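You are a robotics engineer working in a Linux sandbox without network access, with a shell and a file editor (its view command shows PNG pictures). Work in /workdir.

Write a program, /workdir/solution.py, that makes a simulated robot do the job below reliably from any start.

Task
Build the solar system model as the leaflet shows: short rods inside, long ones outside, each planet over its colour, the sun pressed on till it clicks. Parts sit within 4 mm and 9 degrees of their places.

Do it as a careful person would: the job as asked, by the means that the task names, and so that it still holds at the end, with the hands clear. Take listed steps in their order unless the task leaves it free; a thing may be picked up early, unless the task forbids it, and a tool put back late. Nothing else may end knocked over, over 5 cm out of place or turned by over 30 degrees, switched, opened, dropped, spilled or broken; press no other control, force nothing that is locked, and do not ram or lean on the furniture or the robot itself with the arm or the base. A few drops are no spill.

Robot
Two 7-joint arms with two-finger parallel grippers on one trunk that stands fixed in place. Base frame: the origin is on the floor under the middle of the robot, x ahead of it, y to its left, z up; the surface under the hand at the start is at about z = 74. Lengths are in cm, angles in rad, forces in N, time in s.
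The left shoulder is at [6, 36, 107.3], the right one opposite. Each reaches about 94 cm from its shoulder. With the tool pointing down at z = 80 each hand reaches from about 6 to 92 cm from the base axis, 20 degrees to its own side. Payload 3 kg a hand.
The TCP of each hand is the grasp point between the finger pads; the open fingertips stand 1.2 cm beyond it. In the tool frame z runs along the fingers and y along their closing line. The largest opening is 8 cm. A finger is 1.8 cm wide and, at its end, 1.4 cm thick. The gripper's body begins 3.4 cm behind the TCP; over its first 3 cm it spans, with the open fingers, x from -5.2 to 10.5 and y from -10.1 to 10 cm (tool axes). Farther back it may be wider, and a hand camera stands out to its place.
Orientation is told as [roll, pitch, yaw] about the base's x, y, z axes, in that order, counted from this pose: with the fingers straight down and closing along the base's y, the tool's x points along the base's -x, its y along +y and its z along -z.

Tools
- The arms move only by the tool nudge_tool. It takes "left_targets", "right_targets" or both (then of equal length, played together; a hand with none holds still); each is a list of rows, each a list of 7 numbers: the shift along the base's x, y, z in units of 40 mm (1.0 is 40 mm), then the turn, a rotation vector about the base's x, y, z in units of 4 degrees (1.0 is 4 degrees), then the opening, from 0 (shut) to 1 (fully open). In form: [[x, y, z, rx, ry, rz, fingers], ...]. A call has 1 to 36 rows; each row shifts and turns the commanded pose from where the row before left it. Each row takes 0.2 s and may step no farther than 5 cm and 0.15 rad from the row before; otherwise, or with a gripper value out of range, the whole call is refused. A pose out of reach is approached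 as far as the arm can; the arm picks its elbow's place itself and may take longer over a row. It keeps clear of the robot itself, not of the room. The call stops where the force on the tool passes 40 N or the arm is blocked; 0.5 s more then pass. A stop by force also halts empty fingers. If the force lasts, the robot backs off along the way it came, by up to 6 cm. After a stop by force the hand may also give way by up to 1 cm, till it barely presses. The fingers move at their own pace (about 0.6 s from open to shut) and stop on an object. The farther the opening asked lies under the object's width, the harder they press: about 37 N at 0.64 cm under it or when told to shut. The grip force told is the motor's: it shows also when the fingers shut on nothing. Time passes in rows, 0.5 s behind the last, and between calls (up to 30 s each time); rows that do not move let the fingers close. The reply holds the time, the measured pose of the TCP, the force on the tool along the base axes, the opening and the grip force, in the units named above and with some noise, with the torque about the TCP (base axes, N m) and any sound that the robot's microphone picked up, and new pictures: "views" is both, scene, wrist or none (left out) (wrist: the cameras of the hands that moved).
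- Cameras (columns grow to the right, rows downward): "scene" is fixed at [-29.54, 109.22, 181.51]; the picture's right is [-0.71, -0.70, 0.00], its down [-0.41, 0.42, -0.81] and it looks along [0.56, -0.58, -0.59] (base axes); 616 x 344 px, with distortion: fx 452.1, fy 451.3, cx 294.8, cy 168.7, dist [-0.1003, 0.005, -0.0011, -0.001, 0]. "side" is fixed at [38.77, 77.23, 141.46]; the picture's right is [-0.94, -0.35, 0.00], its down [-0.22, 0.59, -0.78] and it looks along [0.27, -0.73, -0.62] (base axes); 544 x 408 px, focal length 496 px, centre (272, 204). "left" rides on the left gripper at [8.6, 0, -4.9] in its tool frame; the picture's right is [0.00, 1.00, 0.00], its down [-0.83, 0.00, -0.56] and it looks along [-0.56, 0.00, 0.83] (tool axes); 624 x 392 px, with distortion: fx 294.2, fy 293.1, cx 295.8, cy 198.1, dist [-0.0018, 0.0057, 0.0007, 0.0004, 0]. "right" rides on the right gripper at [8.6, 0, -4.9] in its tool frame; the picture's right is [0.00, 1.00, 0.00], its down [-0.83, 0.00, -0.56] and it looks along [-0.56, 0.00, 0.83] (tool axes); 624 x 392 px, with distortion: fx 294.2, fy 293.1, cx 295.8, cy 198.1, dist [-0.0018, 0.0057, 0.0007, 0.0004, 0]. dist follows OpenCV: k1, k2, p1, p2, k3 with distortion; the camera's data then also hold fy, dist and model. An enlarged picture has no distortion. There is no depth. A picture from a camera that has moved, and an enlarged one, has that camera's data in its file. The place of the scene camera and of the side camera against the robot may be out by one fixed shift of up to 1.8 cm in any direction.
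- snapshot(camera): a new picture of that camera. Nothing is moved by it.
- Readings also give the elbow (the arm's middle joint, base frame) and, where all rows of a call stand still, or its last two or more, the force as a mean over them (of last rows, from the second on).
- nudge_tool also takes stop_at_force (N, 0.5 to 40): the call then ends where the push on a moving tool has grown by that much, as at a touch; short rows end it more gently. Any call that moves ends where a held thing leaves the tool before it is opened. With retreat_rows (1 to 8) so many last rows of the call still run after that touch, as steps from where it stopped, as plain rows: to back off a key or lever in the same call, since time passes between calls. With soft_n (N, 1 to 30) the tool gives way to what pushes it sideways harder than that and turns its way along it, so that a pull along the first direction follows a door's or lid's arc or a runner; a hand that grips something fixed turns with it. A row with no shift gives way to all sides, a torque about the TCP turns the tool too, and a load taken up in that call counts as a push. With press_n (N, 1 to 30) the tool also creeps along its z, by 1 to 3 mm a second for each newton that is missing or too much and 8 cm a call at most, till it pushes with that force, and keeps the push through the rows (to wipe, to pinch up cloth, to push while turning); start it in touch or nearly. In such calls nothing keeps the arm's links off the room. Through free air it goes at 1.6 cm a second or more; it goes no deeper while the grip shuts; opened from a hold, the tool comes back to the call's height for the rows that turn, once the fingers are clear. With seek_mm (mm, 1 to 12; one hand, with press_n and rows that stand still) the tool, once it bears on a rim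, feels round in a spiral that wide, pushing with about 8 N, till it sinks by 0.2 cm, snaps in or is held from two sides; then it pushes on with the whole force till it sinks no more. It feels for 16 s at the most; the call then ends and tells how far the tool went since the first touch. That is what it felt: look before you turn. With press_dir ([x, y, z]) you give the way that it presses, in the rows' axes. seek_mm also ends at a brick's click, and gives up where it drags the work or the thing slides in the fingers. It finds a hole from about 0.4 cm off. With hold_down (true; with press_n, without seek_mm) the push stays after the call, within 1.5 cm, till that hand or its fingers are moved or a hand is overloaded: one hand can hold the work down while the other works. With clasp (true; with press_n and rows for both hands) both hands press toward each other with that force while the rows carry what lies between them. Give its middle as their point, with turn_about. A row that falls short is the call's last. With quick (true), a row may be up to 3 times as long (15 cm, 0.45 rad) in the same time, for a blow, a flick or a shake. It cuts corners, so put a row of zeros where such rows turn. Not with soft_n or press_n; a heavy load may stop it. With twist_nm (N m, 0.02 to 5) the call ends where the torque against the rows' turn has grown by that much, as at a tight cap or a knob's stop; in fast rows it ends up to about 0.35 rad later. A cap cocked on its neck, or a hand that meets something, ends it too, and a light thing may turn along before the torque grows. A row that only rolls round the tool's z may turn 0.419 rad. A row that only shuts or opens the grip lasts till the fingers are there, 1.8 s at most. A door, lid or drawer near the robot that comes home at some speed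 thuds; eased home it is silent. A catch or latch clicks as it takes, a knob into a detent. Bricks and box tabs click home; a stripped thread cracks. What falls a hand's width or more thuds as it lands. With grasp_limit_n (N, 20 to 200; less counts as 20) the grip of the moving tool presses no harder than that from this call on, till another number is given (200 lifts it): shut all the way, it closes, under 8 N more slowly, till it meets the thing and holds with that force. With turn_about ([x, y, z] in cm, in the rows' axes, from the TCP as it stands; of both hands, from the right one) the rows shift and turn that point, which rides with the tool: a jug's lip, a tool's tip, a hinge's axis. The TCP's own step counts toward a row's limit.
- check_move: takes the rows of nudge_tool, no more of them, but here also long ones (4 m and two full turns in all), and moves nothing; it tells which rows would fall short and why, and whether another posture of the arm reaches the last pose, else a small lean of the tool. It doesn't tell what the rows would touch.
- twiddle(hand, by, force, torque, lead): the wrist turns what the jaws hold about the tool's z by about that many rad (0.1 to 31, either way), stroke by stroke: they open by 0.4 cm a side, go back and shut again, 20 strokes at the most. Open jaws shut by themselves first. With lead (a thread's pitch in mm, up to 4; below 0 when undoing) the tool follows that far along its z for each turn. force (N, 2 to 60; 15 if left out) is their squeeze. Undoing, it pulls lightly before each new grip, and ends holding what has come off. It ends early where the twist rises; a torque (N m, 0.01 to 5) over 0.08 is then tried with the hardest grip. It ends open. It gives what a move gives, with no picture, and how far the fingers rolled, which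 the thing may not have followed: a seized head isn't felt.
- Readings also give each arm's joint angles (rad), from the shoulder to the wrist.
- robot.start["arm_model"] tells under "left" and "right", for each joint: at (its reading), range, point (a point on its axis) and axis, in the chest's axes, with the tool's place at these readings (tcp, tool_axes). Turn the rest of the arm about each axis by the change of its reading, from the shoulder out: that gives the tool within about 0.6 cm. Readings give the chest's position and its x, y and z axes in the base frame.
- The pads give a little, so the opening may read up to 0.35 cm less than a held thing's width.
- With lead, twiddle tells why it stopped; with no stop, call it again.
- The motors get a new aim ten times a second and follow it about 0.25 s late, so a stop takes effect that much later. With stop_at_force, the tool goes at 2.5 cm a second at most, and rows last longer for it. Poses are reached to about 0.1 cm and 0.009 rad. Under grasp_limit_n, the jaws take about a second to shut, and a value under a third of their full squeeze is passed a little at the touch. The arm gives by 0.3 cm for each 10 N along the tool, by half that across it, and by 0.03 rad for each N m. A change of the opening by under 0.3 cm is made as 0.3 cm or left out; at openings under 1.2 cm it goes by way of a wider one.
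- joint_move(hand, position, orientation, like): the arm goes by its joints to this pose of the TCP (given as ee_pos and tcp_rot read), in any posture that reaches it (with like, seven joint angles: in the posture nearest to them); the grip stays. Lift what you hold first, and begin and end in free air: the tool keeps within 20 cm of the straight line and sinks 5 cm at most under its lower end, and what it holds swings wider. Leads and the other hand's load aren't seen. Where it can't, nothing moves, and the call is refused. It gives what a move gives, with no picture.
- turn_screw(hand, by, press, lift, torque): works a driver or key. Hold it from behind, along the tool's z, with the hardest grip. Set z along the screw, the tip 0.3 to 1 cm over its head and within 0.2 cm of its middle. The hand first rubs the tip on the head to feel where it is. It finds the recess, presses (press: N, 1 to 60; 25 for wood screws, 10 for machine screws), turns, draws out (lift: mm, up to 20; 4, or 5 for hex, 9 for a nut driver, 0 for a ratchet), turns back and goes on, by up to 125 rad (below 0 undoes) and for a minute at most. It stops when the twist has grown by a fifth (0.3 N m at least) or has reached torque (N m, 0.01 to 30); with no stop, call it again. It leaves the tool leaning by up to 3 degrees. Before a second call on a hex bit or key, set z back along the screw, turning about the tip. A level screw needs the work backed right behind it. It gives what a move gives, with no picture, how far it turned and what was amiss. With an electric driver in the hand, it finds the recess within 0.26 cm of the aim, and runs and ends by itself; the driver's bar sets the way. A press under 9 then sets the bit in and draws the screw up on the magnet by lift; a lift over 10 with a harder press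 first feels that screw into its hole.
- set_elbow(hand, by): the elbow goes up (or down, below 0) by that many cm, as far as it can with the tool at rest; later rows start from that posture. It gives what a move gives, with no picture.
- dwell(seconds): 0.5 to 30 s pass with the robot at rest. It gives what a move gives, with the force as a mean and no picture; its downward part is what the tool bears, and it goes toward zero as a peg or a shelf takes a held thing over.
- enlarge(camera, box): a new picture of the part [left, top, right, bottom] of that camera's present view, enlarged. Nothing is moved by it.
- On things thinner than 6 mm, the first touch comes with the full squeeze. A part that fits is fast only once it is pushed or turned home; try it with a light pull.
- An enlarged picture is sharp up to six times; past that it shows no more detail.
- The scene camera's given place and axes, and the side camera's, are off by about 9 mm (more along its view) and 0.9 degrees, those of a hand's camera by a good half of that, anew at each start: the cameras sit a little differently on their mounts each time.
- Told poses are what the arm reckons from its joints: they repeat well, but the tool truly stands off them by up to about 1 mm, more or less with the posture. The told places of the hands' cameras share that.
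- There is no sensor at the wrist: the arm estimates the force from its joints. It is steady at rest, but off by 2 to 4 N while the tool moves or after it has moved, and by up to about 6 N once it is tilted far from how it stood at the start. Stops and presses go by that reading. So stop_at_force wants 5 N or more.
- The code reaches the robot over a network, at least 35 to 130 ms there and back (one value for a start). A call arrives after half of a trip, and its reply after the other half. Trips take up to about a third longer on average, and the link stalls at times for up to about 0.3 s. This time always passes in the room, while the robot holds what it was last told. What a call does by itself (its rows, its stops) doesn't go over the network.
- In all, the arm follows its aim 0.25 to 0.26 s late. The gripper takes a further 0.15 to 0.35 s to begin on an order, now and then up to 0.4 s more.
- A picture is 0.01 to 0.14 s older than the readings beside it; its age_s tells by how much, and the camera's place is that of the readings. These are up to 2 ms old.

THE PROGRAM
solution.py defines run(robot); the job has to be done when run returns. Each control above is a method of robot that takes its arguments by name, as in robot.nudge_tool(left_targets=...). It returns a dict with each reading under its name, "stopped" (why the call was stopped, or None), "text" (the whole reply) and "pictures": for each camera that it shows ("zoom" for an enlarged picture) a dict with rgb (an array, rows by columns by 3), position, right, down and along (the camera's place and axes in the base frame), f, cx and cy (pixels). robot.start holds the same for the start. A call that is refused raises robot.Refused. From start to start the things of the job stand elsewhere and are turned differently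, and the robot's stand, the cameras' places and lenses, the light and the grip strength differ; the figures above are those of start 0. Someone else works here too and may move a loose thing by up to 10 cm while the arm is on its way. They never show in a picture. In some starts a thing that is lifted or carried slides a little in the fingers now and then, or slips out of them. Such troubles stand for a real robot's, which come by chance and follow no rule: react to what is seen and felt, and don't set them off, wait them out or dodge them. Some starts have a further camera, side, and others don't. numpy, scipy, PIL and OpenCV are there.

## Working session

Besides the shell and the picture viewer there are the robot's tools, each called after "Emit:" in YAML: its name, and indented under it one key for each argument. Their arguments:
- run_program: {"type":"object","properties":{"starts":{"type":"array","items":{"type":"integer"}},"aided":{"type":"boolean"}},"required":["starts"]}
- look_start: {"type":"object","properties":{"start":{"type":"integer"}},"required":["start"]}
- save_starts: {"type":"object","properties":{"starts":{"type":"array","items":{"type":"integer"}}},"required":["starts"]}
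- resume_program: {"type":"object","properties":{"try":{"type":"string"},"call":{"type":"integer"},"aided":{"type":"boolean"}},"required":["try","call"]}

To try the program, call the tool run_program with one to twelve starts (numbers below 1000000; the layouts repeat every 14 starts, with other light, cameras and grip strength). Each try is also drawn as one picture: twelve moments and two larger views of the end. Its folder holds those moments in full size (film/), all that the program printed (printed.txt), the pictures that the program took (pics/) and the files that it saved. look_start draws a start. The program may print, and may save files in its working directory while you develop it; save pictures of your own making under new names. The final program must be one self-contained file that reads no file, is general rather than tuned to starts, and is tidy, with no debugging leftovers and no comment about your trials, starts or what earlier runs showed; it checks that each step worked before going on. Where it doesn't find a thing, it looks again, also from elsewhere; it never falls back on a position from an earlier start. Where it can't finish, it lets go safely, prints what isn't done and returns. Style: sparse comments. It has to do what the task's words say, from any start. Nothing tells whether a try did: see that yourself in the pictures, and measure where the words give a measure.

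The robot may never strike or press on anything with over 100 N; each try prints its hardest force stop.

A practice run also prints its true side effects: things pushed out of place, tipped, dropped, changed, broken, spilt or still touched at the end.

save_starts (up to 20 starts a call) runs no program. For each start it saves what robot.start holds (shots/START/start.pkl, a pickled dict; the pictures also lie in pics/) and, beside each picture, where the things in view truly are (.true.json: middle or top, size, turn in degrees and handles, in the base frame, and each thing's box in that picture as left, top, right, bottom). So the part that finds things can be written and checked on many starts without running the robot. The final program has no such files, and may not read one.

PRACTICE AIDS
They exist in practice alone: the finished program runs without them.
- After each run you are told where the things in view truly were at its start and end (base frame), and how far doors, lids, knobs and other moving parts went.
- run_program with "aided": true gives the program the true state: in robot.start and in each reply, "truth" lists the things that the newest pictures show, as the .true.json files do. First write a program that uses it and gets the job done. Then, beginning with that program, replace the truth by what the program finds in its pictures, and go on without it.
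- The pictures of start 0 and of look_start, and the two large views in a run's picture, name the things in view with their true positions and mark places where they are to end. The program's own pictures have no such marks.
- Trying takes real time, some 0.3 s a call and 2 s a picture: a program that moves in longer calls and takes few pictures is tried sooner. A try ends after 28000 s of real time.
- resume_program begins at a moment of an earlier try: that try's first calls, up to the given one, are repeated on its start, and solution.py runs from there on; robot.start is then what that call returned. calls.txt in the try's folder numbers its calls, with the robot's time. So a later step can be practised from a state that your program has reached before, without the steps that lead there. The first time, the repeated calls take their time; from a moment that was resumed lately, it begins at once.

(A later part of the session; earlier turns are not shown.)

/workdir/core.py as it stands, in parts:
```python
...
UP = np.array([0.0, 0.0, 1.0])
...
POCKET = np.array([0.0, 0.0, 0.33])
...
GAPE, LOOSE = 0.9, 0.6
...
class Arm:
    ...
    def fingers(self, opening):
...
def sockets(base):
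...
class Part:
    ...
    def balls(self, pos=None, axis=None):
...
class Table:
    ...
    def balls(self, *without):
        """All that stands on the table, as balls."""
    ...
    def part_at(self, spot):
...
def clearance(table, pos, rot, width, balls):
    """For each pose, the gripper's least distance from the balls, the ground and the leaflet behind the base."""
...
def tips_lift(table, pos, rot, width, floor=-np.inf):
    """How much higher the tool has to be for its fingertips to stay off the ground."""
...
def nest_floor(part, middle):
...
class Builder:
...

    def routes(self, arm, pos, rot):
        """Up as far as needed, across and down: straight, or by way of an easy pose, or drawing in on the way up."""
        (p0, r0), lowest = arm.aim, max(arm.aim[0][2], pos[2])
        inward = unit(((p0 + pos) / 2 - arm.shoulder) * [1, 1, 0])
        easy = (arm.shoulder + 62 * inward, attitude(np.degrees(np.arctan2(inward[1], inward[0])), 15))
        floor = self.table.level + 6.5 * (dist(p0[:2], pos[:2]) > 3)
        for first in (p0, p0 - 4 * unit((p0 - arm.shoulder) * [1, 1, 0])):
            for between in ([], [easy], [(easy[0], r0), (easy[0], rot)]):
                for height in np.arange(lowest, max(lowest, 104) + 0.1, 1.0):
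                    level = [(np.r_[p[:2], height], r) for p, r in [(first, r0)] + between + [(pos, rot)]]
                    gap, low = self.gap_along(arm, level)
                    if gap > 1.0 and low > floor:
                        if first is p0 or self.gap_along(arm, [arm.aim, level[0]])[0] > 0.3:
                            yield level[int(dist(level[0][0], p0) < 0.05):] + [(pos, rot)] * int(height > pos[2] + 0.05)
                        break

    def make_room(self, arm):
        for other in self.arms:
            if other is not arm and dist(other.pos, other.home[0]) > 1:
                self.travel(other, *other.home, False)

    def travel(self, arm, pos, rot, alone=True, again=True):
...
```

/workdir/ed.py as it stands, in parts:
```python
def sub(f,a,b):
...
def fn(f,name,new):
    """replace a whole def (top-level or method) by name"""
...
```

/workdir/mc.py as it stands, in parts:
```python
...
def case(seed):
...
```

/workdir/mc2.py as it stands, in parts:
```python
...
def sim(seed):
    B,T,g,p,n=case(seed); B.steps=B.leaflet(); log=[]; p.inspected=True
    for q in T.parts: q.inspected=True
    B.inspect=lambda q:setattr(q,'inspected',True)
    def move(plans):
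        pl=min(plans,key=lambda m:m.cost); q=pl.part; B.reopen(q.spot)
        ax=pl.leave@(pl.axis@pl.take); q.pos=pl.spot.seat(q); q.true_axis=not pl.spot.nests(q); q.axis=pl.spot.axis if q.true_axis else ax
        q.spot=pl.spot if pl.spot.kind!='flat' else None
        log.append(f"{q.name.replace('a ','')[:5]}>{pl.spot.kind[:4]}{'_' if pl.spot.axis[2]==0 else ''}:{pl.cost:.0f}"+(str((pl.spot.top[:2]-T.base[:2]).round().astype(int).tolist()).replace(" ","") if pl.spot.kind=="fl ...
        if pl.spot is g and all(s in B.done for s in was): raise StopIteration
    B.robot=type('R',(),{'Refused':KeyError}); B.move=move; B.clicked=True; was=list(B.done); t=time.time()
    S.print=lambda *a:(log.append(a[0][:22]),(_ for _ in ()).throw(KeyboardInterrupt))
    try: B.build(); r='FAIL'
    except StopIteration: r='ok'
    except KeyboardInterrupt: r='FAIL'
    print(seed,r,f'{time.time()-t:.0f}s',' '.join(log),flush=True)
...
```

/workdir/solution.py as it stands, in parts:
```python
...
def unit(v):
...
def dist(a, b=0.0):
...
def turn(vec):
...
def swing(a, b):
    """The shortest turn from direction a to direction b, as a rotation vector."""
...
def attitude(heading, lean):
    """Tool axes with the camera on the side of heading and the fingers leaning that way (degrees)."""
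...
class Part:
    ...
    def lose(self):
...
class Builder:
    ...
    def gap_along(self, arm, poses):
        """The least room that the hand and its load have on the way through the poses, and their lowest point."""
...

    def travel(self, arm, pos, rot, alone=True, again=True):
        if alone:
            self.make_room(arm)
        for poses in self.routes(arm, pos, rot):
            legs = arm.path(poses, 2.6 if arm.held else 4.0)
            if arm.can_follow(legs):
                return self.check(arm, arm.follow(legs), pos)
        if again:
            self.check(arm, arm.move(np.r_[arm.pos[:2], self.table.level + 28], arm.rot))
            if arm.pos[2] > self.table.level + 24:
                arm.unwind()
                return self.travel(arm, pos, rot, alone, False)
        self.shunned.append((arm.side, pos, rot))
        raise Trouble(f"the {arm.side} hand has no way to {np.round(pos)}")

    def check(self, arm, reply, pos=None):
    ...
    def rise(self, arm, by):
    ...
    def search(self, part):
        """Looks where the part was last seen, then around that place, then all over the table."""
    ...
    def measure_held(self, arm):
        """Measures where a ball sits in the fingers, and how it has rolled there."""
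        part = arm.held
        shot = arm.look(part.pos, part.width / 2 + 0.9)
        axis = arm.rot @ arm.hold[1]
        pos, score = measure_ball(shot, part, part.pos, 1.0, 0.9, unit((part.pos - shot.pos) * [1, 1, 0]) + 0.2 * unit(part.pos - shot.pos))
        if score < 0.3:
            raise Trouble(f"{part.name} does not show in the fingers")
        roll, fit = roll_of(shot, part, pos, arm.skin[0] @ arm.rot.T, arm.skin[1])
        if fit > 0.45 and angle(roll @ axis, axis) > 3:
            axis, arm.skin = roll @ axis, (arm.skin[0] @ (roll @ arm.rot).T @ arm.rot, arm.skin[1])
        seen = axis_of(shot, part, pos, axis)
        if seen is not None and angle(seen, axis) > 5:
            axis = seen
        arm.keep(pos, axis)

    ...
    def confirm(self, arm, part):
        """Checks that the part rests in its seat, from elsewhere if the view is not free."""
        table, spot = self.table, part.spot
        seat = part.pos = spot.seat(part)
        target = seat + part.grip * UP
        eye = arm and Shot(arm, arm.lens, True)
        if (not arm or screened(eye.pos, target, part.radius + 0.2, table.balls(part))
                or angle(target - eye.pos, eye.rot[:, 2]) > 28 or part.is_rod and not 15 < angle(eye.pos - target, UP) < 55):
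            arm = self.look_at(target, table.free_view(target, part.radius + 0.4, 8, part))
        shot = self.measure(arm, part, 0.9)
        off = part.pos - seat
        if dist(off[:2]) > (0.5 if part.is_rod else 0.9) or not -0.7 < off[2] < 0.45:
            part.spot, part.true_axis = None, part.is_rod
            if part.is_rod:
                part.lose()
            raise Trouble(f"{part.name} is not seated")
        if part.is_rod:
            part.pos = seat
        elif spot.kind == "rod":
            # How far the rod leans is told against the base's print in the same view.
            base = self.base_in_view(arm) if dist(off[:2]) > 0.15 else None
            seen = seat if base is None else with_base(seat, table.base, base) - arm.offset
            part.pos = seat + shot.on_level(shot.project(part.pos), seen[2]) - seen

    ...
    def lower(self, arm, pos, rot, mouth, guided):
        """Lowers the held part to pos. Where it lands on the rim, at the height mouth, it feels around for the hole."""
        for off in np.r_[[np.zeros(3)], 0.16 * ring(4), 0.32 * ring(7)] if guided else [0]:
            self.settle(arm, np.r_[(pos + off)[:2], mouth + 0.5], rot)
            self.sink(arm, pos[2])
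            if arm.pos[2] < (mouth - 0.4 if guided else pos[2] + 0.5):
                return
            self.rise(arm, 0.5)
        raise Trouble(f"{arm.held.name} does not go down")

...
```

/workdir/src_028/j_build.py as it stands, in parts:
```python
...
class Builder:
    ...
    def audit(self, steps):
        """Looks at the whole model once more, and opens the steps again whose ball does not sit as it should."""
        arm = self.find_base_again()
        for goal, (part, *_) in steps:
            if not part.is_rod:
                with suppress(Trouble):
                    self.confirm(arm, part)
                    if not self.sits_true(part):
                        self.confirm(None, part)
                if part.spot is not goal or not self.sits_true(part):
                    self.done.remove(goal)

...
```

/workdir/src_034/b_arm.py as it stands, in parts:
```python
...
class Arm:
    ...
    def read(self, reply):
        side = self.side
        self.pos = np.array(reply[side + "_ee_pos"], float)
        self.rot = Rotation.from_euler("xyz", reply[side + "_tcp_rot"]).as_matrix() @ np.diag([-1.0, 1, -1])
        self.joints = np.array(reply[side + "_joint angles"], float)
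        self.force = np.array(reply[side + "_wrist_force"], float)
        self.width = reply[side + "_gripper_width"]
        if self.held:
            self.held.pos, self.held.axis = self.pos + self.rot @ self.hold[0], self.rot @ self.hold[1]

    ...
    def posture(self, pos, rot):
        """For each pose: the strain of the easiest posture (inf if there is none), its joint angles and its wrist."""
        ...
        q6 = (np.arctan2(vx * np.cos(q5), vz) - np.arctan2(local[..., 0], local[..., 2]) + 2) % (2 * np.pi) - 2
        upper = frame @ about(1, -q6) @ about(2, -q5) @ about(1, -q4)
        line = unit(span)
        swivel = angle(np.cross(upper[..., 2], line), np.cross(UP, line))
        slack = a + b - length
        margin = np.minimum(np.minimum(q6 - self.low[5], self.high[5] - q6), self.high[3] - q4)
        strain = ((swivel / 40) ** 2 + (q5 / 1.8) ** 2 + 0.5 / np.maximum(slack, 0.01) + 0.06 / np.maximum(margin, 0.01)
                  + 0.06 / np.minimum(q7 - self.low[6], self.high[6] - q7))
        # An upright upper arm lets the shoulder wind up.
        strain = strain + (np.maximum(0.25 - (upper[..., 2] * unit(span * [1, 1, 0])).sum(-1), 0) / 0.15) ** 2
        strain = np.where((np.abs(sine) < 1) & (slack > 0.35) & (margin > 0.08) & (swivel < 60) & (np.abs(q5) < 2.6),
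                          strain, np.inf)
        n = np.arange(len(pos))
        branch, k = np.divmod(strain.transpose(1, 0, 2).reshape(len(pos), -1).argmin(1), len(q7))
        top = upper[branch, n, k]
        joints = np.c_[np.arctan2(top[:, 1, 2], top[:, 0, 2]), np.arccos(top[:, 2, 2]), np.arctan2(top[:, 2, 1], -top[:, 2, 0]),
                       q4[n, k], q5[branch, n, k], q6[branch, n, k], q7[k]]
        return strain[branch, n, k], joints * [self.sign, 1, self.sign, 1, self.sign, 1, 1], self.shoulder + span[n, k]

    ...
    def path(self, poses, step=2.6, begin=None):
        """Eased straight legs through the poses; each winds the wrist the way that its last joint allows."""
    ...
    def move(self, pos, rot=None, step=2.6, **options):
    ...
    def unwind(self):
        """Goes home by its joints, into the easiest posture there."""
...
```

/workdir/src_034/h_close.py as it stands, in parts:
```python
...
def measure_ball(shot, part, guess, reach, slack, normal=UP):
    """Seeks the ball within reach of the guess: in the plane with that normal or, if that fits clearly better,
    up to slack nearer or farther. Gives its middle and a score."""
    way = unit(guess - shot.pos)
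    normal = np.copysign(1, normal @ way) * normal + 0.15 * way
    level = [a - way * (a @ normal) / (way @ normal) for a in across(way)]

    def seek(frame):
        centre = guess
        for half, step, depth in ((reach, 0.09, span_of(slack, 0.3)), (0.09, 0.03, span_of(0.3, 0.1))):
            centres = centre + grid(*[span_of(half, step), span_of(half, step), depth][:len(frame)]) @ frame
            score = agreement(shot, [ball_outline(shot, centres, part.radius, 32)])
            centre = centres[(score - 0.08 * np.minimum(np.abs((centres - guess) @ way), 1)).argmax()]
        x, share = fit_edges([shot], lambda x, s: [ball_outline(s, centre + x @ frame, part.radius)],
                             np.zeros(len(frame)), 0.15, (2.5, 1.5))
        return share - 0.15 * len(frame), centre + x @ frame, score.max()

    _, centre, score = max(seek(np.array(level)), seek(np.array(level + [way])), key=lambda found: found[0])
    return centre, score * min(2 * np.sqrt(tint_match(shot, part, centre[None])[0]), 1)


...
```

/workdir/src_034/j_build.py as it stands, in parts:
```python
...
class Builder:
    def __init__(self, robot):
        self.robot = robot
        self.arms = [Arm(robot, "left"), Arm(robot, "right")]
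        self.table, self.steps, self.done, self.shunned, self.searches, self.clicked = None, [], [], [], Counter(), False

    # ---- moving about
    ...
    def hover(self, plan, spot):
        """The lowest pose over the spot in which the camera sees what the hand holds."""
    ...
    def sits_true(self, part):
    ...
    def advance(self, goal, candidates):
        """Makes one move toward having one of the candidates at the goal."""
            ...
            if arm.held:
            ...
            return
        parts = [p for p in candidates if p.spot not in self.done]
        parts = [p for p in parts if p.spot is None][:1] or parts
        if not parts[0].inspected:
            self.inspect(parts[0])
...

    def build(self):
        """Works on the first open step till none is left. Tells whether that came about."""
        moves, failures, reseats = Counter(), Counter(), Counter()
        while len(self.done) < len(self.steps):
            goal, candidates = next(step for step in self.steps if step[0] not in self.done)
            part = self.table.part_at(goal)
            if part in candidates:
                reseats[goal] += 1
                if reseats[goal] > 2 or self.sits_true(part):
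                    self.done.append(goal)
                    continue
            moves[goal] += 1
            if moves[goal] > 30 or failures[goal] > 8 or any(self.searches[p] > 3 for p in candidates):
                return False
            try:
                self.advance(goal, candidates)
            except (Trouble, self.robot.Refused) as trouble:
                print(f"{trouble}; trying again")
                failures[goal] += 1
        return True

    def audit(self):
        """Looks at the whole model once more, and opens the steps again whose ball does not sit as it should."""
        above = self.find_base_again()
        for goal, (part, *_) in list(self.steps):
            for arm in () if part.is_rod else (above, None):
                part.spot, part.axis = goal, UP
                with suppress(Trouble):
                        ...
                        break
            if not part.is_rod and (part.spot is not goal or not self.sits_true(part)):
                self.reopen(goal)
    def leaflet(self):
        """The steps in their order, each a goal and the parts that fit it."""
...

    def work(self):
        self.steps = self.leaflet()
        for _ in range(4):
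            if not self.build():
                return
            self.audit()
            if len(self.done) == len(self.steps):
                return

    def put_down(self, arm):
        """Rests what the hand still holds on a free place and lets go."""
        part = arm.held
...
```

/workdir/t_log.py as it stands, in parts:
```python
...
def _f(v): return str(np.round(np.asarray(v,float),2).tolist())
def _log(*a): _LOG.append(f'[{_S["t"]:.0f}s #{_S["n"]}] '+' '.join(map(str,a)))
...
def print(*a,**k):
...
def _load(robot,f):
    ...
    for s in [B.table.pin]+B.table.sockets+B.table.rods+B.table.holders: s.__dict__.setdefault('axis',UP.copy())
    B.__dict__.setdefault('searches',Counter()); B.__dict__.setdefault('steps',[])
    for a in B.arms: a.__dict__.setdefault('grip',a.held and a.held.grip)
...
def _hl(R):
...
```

View /tmp/m.png

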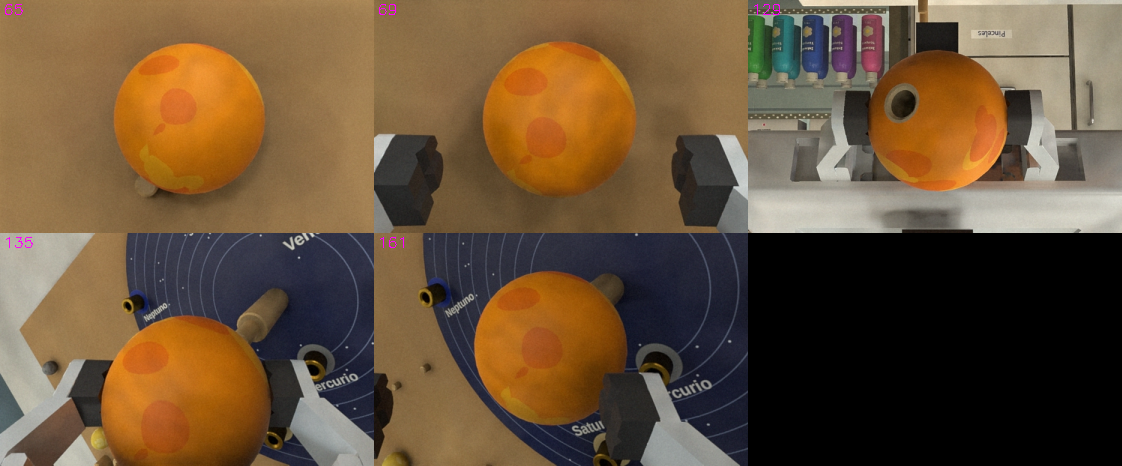

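```bash
cd /workdir && grep -h -A1 "sight" runs/035_start5[1-9]/log.txt | grep -B1 "call" | head -0; for s in 51 52 55 57; do grep -A9 "PLAN the sun" runs/035_start$s/log.txt | grep call | cut -c1-110; grep "call.*snap" runs/035_start$s/log.txt | cut -c1-100; done; cat > /tmp/e.py <<'EOF'
from ed import *
sub('h_close.py','''    _, centre, score = max(seek(np.array(level)), seek(np.array(level + [way])), key=lambda found: found[0])
''','''    _, centre, score = max((seek(np.array(frame)) for frame in [level] + [level + [way]] * bool(slack)), key=lambda found: found[0])
''')
sub(J,"measure_ball(shot, part, part.pos, 1.0, 0.9, unit(","measure_ball(shot, part, part.pos, 1.0, 0, unit(")
sub(J,"""            if arm.pos[2] < (mouth - 0.4 if guided else pos[2] + 0.5):
                return
            self.rise(arm, 0.5)
""","""            if arm.pos[2] < (mouth - max(0.4, 0.6 * (mouth - pos[2])) if guided else pos[2] + 0.5):
                return
            self.rise(arm, max(mouth + 0.3 - arm.pos[2], 0.5))
""")
sub(J,"""        if dist(off[:2]) > (0.5 if part.is_rod else 0.9) or not -0.7 < off[2] < 0.45:
            part.spot, part.true_axis = None, part.is_rod
            if part.is_rod:
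                part.lose()
""","""        if dist(off[:2]) > (0.5 if part.is_rod else 0.8) or not -0.7 < off[2] < 0.45:
            part.spot, part.true_axis = None, part.is_rod
            if part.is_rod or dist(off[:2]) > 0.8 or off[2] < 0:
                part.lose()
""")
sub(J,"""        if again:
            self.check(arm, arm.move(np.r_[arm.pos[:2], self.table.level + 28], arm.rot))
            if arm.pos[2] > self.table.level + 24:
                arm.unwind()
                return self.travel(arm, pos, rot, alone, False)
""","""        if again and self.climb(arm):
            arm.unwind()
            return self.travel(arm, pos, rot, alone, False)
""")
sub(J,"""    def travel(self, arm""",'''    def climb(self, arm):
        """Goes up into free air, with the wrist straightened if it is at its limits. Tells whether that worked."""
        high = np.r_[arm.pos[:2], self.table.level + 28]
        self.check(arm, arm.move(high, arm.rot))
        straight = turn(swing(arm.rot[:, 2], high - arm.elbow)) @ arm.rot
        if arm.pos[2] < high[2] - 4 and self.gap_along(arm, [arm.aim, (high, straight)])[0] > 0.3:
            self.check(arm, arm.move(high, straight))
        return arm.pos[2] > high[2] - 4

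    def travel(self, arm''')
sub('b_arm.py','''        self.joints = np.array''','''        self.elbow = np.array(reply[side + "_elbow"], float)
        self.joints = np.array''')
sub('b_arm.py','''        # An upright upper arm lets the shoulder wind up.
        strain = strain + (np.maximum(0.25 - (upper[..., 2] * unit(span * [1, 1, 0])).sum(-1), 0) / 0.15) ** 2
''','''        # An upright upper arm lets the shoulder wind up, a straight wrist the forearm.
        strain = strain + (np.maximum(0.25 - (upper[..., 2] * unit(span * [1, 1, 0])).sum(-1), 0) / 0.15) ** 2
        strain = strain + (np.maximum(0.5 - q6, 0) / 0.2) ** 2
''')
EOF
python3 -c "exec(open('/tmp/e.py').read())"; python3 mk.py t_log.py
cat > /tmp/p.py <<'EOF'
import sys,re,glob,json,numpy as np
sys.path.insert(0,'/workdir')
import solution as S
B=S._load(None,'/workdir/runs/035_start53/state206.pkl')
out=[]
for f in sorted(glob.glob('/workdir/runs/035_start*/log.txt')):
    for l in open(f):
        m=re.search(r'PLAN (.*?) (\[.*?\]) tilt (\d+) (\w+) (\w+) \S+ (\[.*?\]) (-?\d+)/(-?\d+) (-?\d+)/(-?\d+)',l)
        if m:
            a=B.arms[m[4]=='right']
            for p,h,le,w in ((json.loads(m[2]),m[7],m[8],'take'),(json.loads(m[6]),m[9],m[10],'leave')):
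                for dz in (0,8):
                    st,q,_=a.posture(np.array(p)+[0,0,dz],S.attitude(float(h),float(le)))
                    out.append((round(q[0,5],2),round(st[0],1),f[-10:-8],m[1],w,h,le,dz))
out.sort(); print(len(out),np.percentile([o[0] for o in out],[1,5,25,50,75]))
for o in out[:14]: print(o)
EOF
python3 /tmp/p.py
```

```text
[141s #87]     call right [78.34, -8.9, 84.7] [-1.3, -0.7, 22.2] 5.64 heard: snap
[144s #83]     call right [78.38, 10.96, 84.87] [-2.5, -2.5, 24.8] 5.56 heard: snap
[127s #77]     call right [79.3, -10.37, 84.8] [-0.6, -0.5, 23.4] 5.6 heard: snap
[128s #80]     call right [78.39, 6.08, 84.78] [-1.7, -2.1, 22.6] 5.58 heard: snap
852 [0.3  0.38 0.48 0.69 0.89]
(np.float64(-1.47), np.float64(inf), '60', 'the sun', 'leave', '-38', '17', 8)
(np.float64(-1.18), np.float64(inf), '60', 'the sun', 'leave', '-38', '17', 0)
(np.float64(-0.07), np.float64(9.6), '61', 'Jupiter', 'leave', '-45', '55', 0)
(np.float64(-0.01), np.float64(inf), '51', 'a long rod', 'leave', '-23', '35', 0)
(np.float64(0.03), np.float64(inf), '55', 'a long rod', 'leave', '-23', '35', 0)
(np.float64(0.18), np.float64(4.0), '57', 'a short rod', 'take', '45', '45', 0)
(np.float64(0.2), np.float64(3.7), '56', 'a short rod', 'take', '38', '45', 0)
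(np.float64(0.29), np.float64(4.6), '61', 'Jupiter', 'leave', '-45', '55', 8)
(np.float64(0.3), np.float64(1.9), '51', 'a short rod', 'take', '0', '20', 0)
(np.float64(0.3), np.float64(1.9), '54', 'a short rod', 'take', '0', '20', 0)
(np.float64(0.3), np.float64(1.9), '58', 'a short rod', 'take', '0', '20', 0)
(np.float64(0.3), np.float64(2.0), '51', 'a long rod', 'take', '-45', '45', 8)
(np.float64(0.31), np.float64(2.4), '57', 'a short rod', 'take', '45', '45', 8)
(np.float64(0.32), np.float64(1.8), '51', 'a short rod', 'leave', '15', '25', 0)
```

```bash
cd /workdir && cat > /tmp/e.py <<'EOF'
from ed import *
sub('b_arm.py',"(np.maximum(0.5 - q6, 0) / 0.2) ** 2","(np.maximum(0.38 - q6, 0) / 0.15) ** 2")
fn(J,'routes','''
    def routes(self, arm, pos, rot):
        """Up as far as needed, across and down: straight, or by way of an easy place, or drawing in on the way up."""
        (p0, r0), lowest = arm.aim, max(arm.aim[0][2], pos[2])
        inward = unit(((p0 + pos) / 2 - arm.shoulder) * [1, 1, 0])
        easy = arm.shoulder + 62 * inward
        plumb = [(easy, turn(swing(r[:, 2], -UP)) @ r) for r in (r0, rot)]
        ways = [[], [(easy, attitude(np.degrees(np.arctan2(inward[1], inward[0])), 15))], [(easy, r0), (easy, rot)]]
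        # A long twist is safest with the fingers straight down, where the wrist is well bent.
        ways.insert(0 if not arm.held and abs(arm.posture(pos, rot)[1][0, 6] - arm.joints[6]) > 1.9 else 2, plumb)
        floor = self.table.level + 6.5 * (dist(p0[:2], pos[:2]) > 3)
        for first in (p0, p0 - 4 * unit((p0 - arm.shoulder) * [1, 1, 0])):
            for between in ways:
                for height in np.arange(lowest, max(lowest, 104) + 0.1, 1.0):
                    level = [(np.r_[p[:2], height], r) for p, r in [(first, r0)] + between + [(pos, rot)]]
                    gap, low = self.gap_along(arm, level)
                    if gap > 1.0 and low > floor:
                        if first is p0 or self.gap_along(arm, [arm.aim, level[0]])[0] > 0.3:
                            yield level[int(dist(level[0][0], p0) < 0.05):] + [(pos, rot)] * int(height > pos[2] + 0.05)
                        break
''')
EOF
python3 -c "exec(open('/tmp/e.py').read())"; python3 mk.py t_log.py
cat > mc3.py <<'EOF'
from mc import *
def free(B,p,mode):
    """is there a final pose, with the approach of that mode"""
    T=B.table; R=S.ATTITUDES; out=[]
    for a in B.arms:
      for gr in ((p.grip,p.grip/2,0,-p.grip/2,-p.grip) if p.is_rod else (p.grip,)):
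        rots=R[np.abs(R[:,:,1]@p.axis)<(.08 if p.is_rod or p.name=='Saturn' else 2)]
        if not len(rots): continue
        pos=p.pos+gr*p.axis-rots@POCKET; op=p.width+GAPE
        lift=tips_lift(T,pos,rots,op,nest_floor(p,p.pos)); pos=pos+lift[:,None]*UP
        ok=np.isfinite(a.strain(pos,rots))&(lift<(1.1 if p.is_rod else .8))
        if not ok.any(): continue
        pos,rots=pos[ok],rots[ok]
        b=T.balls(*[q for q in T.parts[1:]],p)
        g=clearance(T,pos,rots,op,b)
        if mode=='z':
            for h in (1.5,3,4.5): g=np.minimum(g,clearance(T,pos-h*rots[:,:,2],rots,op,b))
            for h in (6,9): g=np.minimum(g,clearance(T,pos-4.5*rots[:,:,2]+(h-4.5)*UP,rots,op,b))
        out+=[S._hl(r) for r in rots[g>.15]]
    return len(out)
for seed in map(int,sys.argv[1].split(',')):
    B,T,g,p,n=case(seed)
    print(seed,n,p.name,round(p.tilt),(p.pos[:2]-T.base[:2]).round(1),'r',dist(p.pos[:2],T.base[:2]).round(1),p.axis.round(1),free(B,p,'end'),free(B,p,'z'),flush=True)
EOF
python3 mc3.py 2,3,34,44,86,101,105,121,129,145,185,190,202,225,284
```

```text
2 4 a short rod 90 [-4.1  7.5] r 8.5 [0.8 0.5 0. ] 6 6
3 1 a short rod 0 [ 1.4 -1.7] r 2.2 [0. 0. 1.] 0 0
34 0 the sun 161 [ 18.6 -27.8] r 33.5 [ 0.3  0.2 -0.9] 0 0
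44 2 a short rod 90 [-10.5  13. ] r 16.7 [0.9 0.5 0. ] 0 0
86 10 a long rod 90 [  4.5 -10.5] r 11.5 [1.  0.2 0. ] 0 0
101 16 Neptune 165 [4.2 2.9] r 5.1 [ 0.2  0.2 -1. ] 14 14
105 10 a long rod 90 [-10.3 -28.7] r 30.5 [0.8 0.6 0. ] 0 0
121 10 a long rod 90 [3.9 0.7] r 4.0 [0.8 0.6 0. ] 0 0
129 6 Venus 166 [3.5 0.7] r 3.6 [-0.1 -0.2 -1. ] 0 0
145 10 a long rod 90 [ 5.6 -1.9] r 6.0 [1.  0.3 0. ] 0 0
185 3 a short rod 90 [-9.5 29.6] r 31.0 [0.8 0.5 0. ] 0 0
190 9 a long rod 90 [12.   6.9] r 13.8 [-0.3  0.9  0. ] 0 0
202 5 Mercury 161 [3.3 0.7] r 3.4 [ 0.2 -0.3 -0.9] 0 0
225 10 a long rod 90 [7.6 1.3] r 7.7 [0.4 0.9 0. ] 0 0
284 10 a long rod 90 [ 5.3 -8.1] r 9.7 [-1.   0.2  0. ] 0 0
```

```bash
cd /workdir && cat > /tmp/p.py <<'EOF'
import glob,re,json,numpy as np
seen=set()
for f in sorted(glob.glob('/workdir/runs/0[23]*_start*/log.txt')):
    L=open(f).read().split('\n'); plan=took=''
    for i,l in enumerate(L):
        if ' PLAN ' in l: plan=l
        if ' took ' in l: took=l
        m=re.search(r'\[(\d+)s.*PRINT (.*) slipped',l)
        if m and took:
            c=next((x for x in L[i-1:i-4:-1] if 'call' in x),''); p=re.search(r'(\[[-\d., ]+\]) \[',c)
            s=next((x for x in L[i:i+400] if 'SEARCH '+m[2] in x),'')
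            st=re.search(r'PLAN .*? (\[.*?\])',plan)
            key=(f.split('start')[1][:2],m[2])
            if key in seen: continue
            seen.add(key)
            print(f.split('/')[3][:11].replace('start',''),m[2][:8],'dt',int(m[1])-int(re.search(r'\[(\d+)s',took)[1]),'from',st and np.round(json.loads(st[1])).astype(int).tolist(),'at',p and np.round(json.loads(p[1])).astype(int).tolist(),'->',re.sub(r'.*SEARCH \D*?(?=\[|False)','',s)[:50],'w',re.search(r'took (\S+)',took)[1])
EOF
python3 /tmp/p.py
```

```text
022_5 the sun dt 1 from [82, -30, 77] at [82, -30, 88] ->  w 5.61
028_31 Jupiter dt 2 from [80, -19, 77] at [80, -19, 89] -> [84.27, -15.98, 77.02] [-0.1, -0.97, 0.24] w 5.04
028_32 a short  dt 3 from [69, 38, 77] at [70, 23, 88] -> [69.69, 27.99, 77.31] [0.0, 0.0, 1.0] w 0.72
028_33 Mars dt 1 from [75, 36, 76] at [75, 36, 87] -> [66.98, 35.33, 75.7] [0.7, 0.09, -0.71] w 2.21
028_33 a long r dt 5 from [69, -20, 79] at [85, 13, 97] -> [83.01, 9.57, 80.77] [0.0, 0.0, 1.0] w 0.71
028_36 a long r dt 1 from [69, -36, 79] at [72, -30, 89] -> False [-0.05, 1.0, 0.0] w 0.7
028_39 a short  dt 6 from [69, 17, 79] at [73, 14, 92] -> [69.32, 15.07, 76.72] [-0.97, 0.26, 0.0] w 0.66
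030_39 Mercury dt 12 from [69, 17, 79] at [67, 11, 79] -> [65.74, 11.18, 77.12] [0.0, 0.0, 1.0] w 2.01
033_41 Mars dt 1 from [78, 22, 76] at [78, 22, 84] -> [71.51, 16.99, 75.56] [0.0, 0.0, 1.0] w 2.26
033_45 the sun dt 1 from [84, -34, 77] at [84, -34, 87] -> [86.35, -32.97, 77.26] [0.0, 0.0, 1.0] w 5.61
033_47 Earth dt 2 from [64, 20, 76] at [65, 19, 85] -> [65.52, 31.7, 75.95] [0.0, 0.0, 1.0] w 3.0
033_47 a long r dt 37 from [69, -31, 79] at [68, -31, 87] -> [68.39, -31.04, 79.05] [0.0, 0.0, 1.0] w 0.68
033_47 Saturn dt 5 from [84, -47, 76] at [75, -14, 89] -> [70.58, -14.08, 76.55] [0.73, 0.15, -0.67] w 5.69
033_49 Mars dt 5 from [58, 35, 75] at [63, 28, 83] -> [63.93, 32.8, 75.83] [0.42, -0.03, -0.91] w 2.32
033_49 Saturn dt 2 from [63, -39, 76] at [63, -39, 88] -> False [-0.0, -0.0, 1.0] w 5.56
035_54 a short  dt 2 from [69, 18, 77] at [70, 5, 86] -> [69.81, 9.33, 77.27] [0.0, 0.0, 1.0] w 0.69
035_54 Mercury dt 3 from [87, 28, 75] at [80, 10, 88] -> False [0.0, -0.0, 1.0] w 1.95
035_62 Mars dt 2 from [85, 20, 76] at [85, 20, 86] -> [81.99, 13.66, 75.6] [0.0, 0.0, 1.0] w 2.25
```

```bash
cd /workdir && cat > /tmp/e.py <<'EOF'
from ed import *
sub(J,"""        self.table, self.steps, self.done, self.shunned, self.searches, self.clicked = None, [], [], [], Counter(), False
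""","""        self.table, self.steps, self.done, self.given_up = None, [], [], []
        self.shunned, self.searches, self.clicked = [], Counter(), False
""")
fn(J,'build','''
    def build(self):
        """Works on the first open step till none is left. A step that keeps failing is left out."""
        table, moves, failures, reseats = self.table, Counter(), Counter(), Counter()
        while len(self.given_up) < 4:
            goal, candidates = next((step for step in self.steps if step[0] not in self.done + self.given_up), (None, None))
            if goal is None:
                return
            if table.part_at(goal) in candidates:
                reseats[goal] += 1
                if reseats[goal] > 2 or self.sits_true(table.part_at(goal)):
                    self.done.append(goal)
                    continue
            moves[goal] += 1
            candidates = [p for p in candidates if p.spot not in self.done and self.searches[p] < 4]
            no_rod = goal.kind == "rod" and table.sockets[goal.index] in self.given_up
            if no_rod or not candidates or moves[goal] > 30 or failures[goal] > 8:
                self.given_up.append(goal)
                continue
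            try:
                self.advance(goal, candidates)
            except (Trouble, self.robot.Refused) as trouble:
                print(f"{trouble}; trying again")
                failures[goal] += 1
''')
sub(J,"""        parts = [p for p in candidates if p.spot not in self.done]
        parts = [p for p in parts if p.spot is None][:1] or parts
""","""        parts = [p for p in candidates if p.spot is None][:1] or candidates
""")
sub(J,"""        for goal, (part, *_) in list(self.steps):
            for arm in () if part.is_rod else (above, None):
""","""        for goal, (part, *_) in [step for step in self.steps if step[0] in self.done and step[0].kind != "socket"]:
            for arm in (above, None):
""")
sub(J,"if not part.is_rod and (part.spot is not goal or not self.sits_true(part)):","if part.spot is not goal or not self.sits_true(part):")
fn(J,'work','''
    def work(self):
        self.steps = self.leaflet()
        for _ in range(4):
            self.build()
            if any(arm.held for arm in self.arms):
                return
            self.audit()
            if len(self.done + self.given_up) == len(self.steps):
                return
''')
sub('t_log.py',"B.__dict__.setdefault('steps',[])","B.__dict__.setdefault('steps',[]); B.__dict__.setdefault('given_up',[])")
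EOF
python3 -c "exec(open('/tmp/e.py').read())"
cat > t_drop.py <<'EOF'
_leave=Builder.leave; _D={'n':0}
def _lv(self,plan):
    if 'r' not in _D:
        _D['r']=r=np.random.default_rng(int(abs(self.table.base[:3]).sum()*1e6)%2**31); _D['at']={int(r.integers(3,10)),int(r.integers(11,19))}
    _D['n']+=1; r=_D['r']
    if _D['n'] in _D['at'] and plan.spot.on_base:
        arm=plan.arm; pos,rot=self.hover(plan,replace(plan.spot,top=plan.spot.top+arm.offset))
        with suppress(Trouble): self.travel(arm,pos+np.r_[r.uniform(-3,1),r.uniform(-2,2),r.uniform(2,4)],rot)
        if arm.held:
            _log('HARNESS drop',arm.held.name,_f(arm.held.pos)); arm.fingers(arm.held.width+1.5); arm.fingers(0)
        self.check(arm,{'stopped':None})
        if not arm.held: return
    _leave(self,plan)
Builder.leave=_lv
EOF
sed -i 's/B.build(); r=/B.build(); r=/' mc2.py; python3 mk.py t_log.py; timeout 200 python3 mc2.py 45,152,2; python3 mk.py t_log.py t_drop.py; sed -n '/def audit/,/def leaflet/p' src/j_build.py
```

```text
45 ok 22s Jupit>flat:49[-12,13] long >hold:29 long >sock:3
152 ok 11s Venus>flat:48[6,24] short>flat:27[-12,14] short>sock:3
2 FAIL 2s no hand gets at a shor
    def audit(self):
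        """Looks at the whole model once more, and opens the steps again whose ball does not sit as it should."""
        above = self.find_base_again()
        for goal, (part, *_) in [step for step in self.steps if step[0] in self.done and step[0].kind != "socket"]:
            for arm in (above, None):
                part.spot, part.axis = goal, UP
                with suppress(Trouble):
                    self.confirm(arm, part)
                    if self.sits_true(part):
                        break
            if part.spot is not goal or not self.sits_true(part):
                self.reopen(goal)

    def leaflet(self):
```

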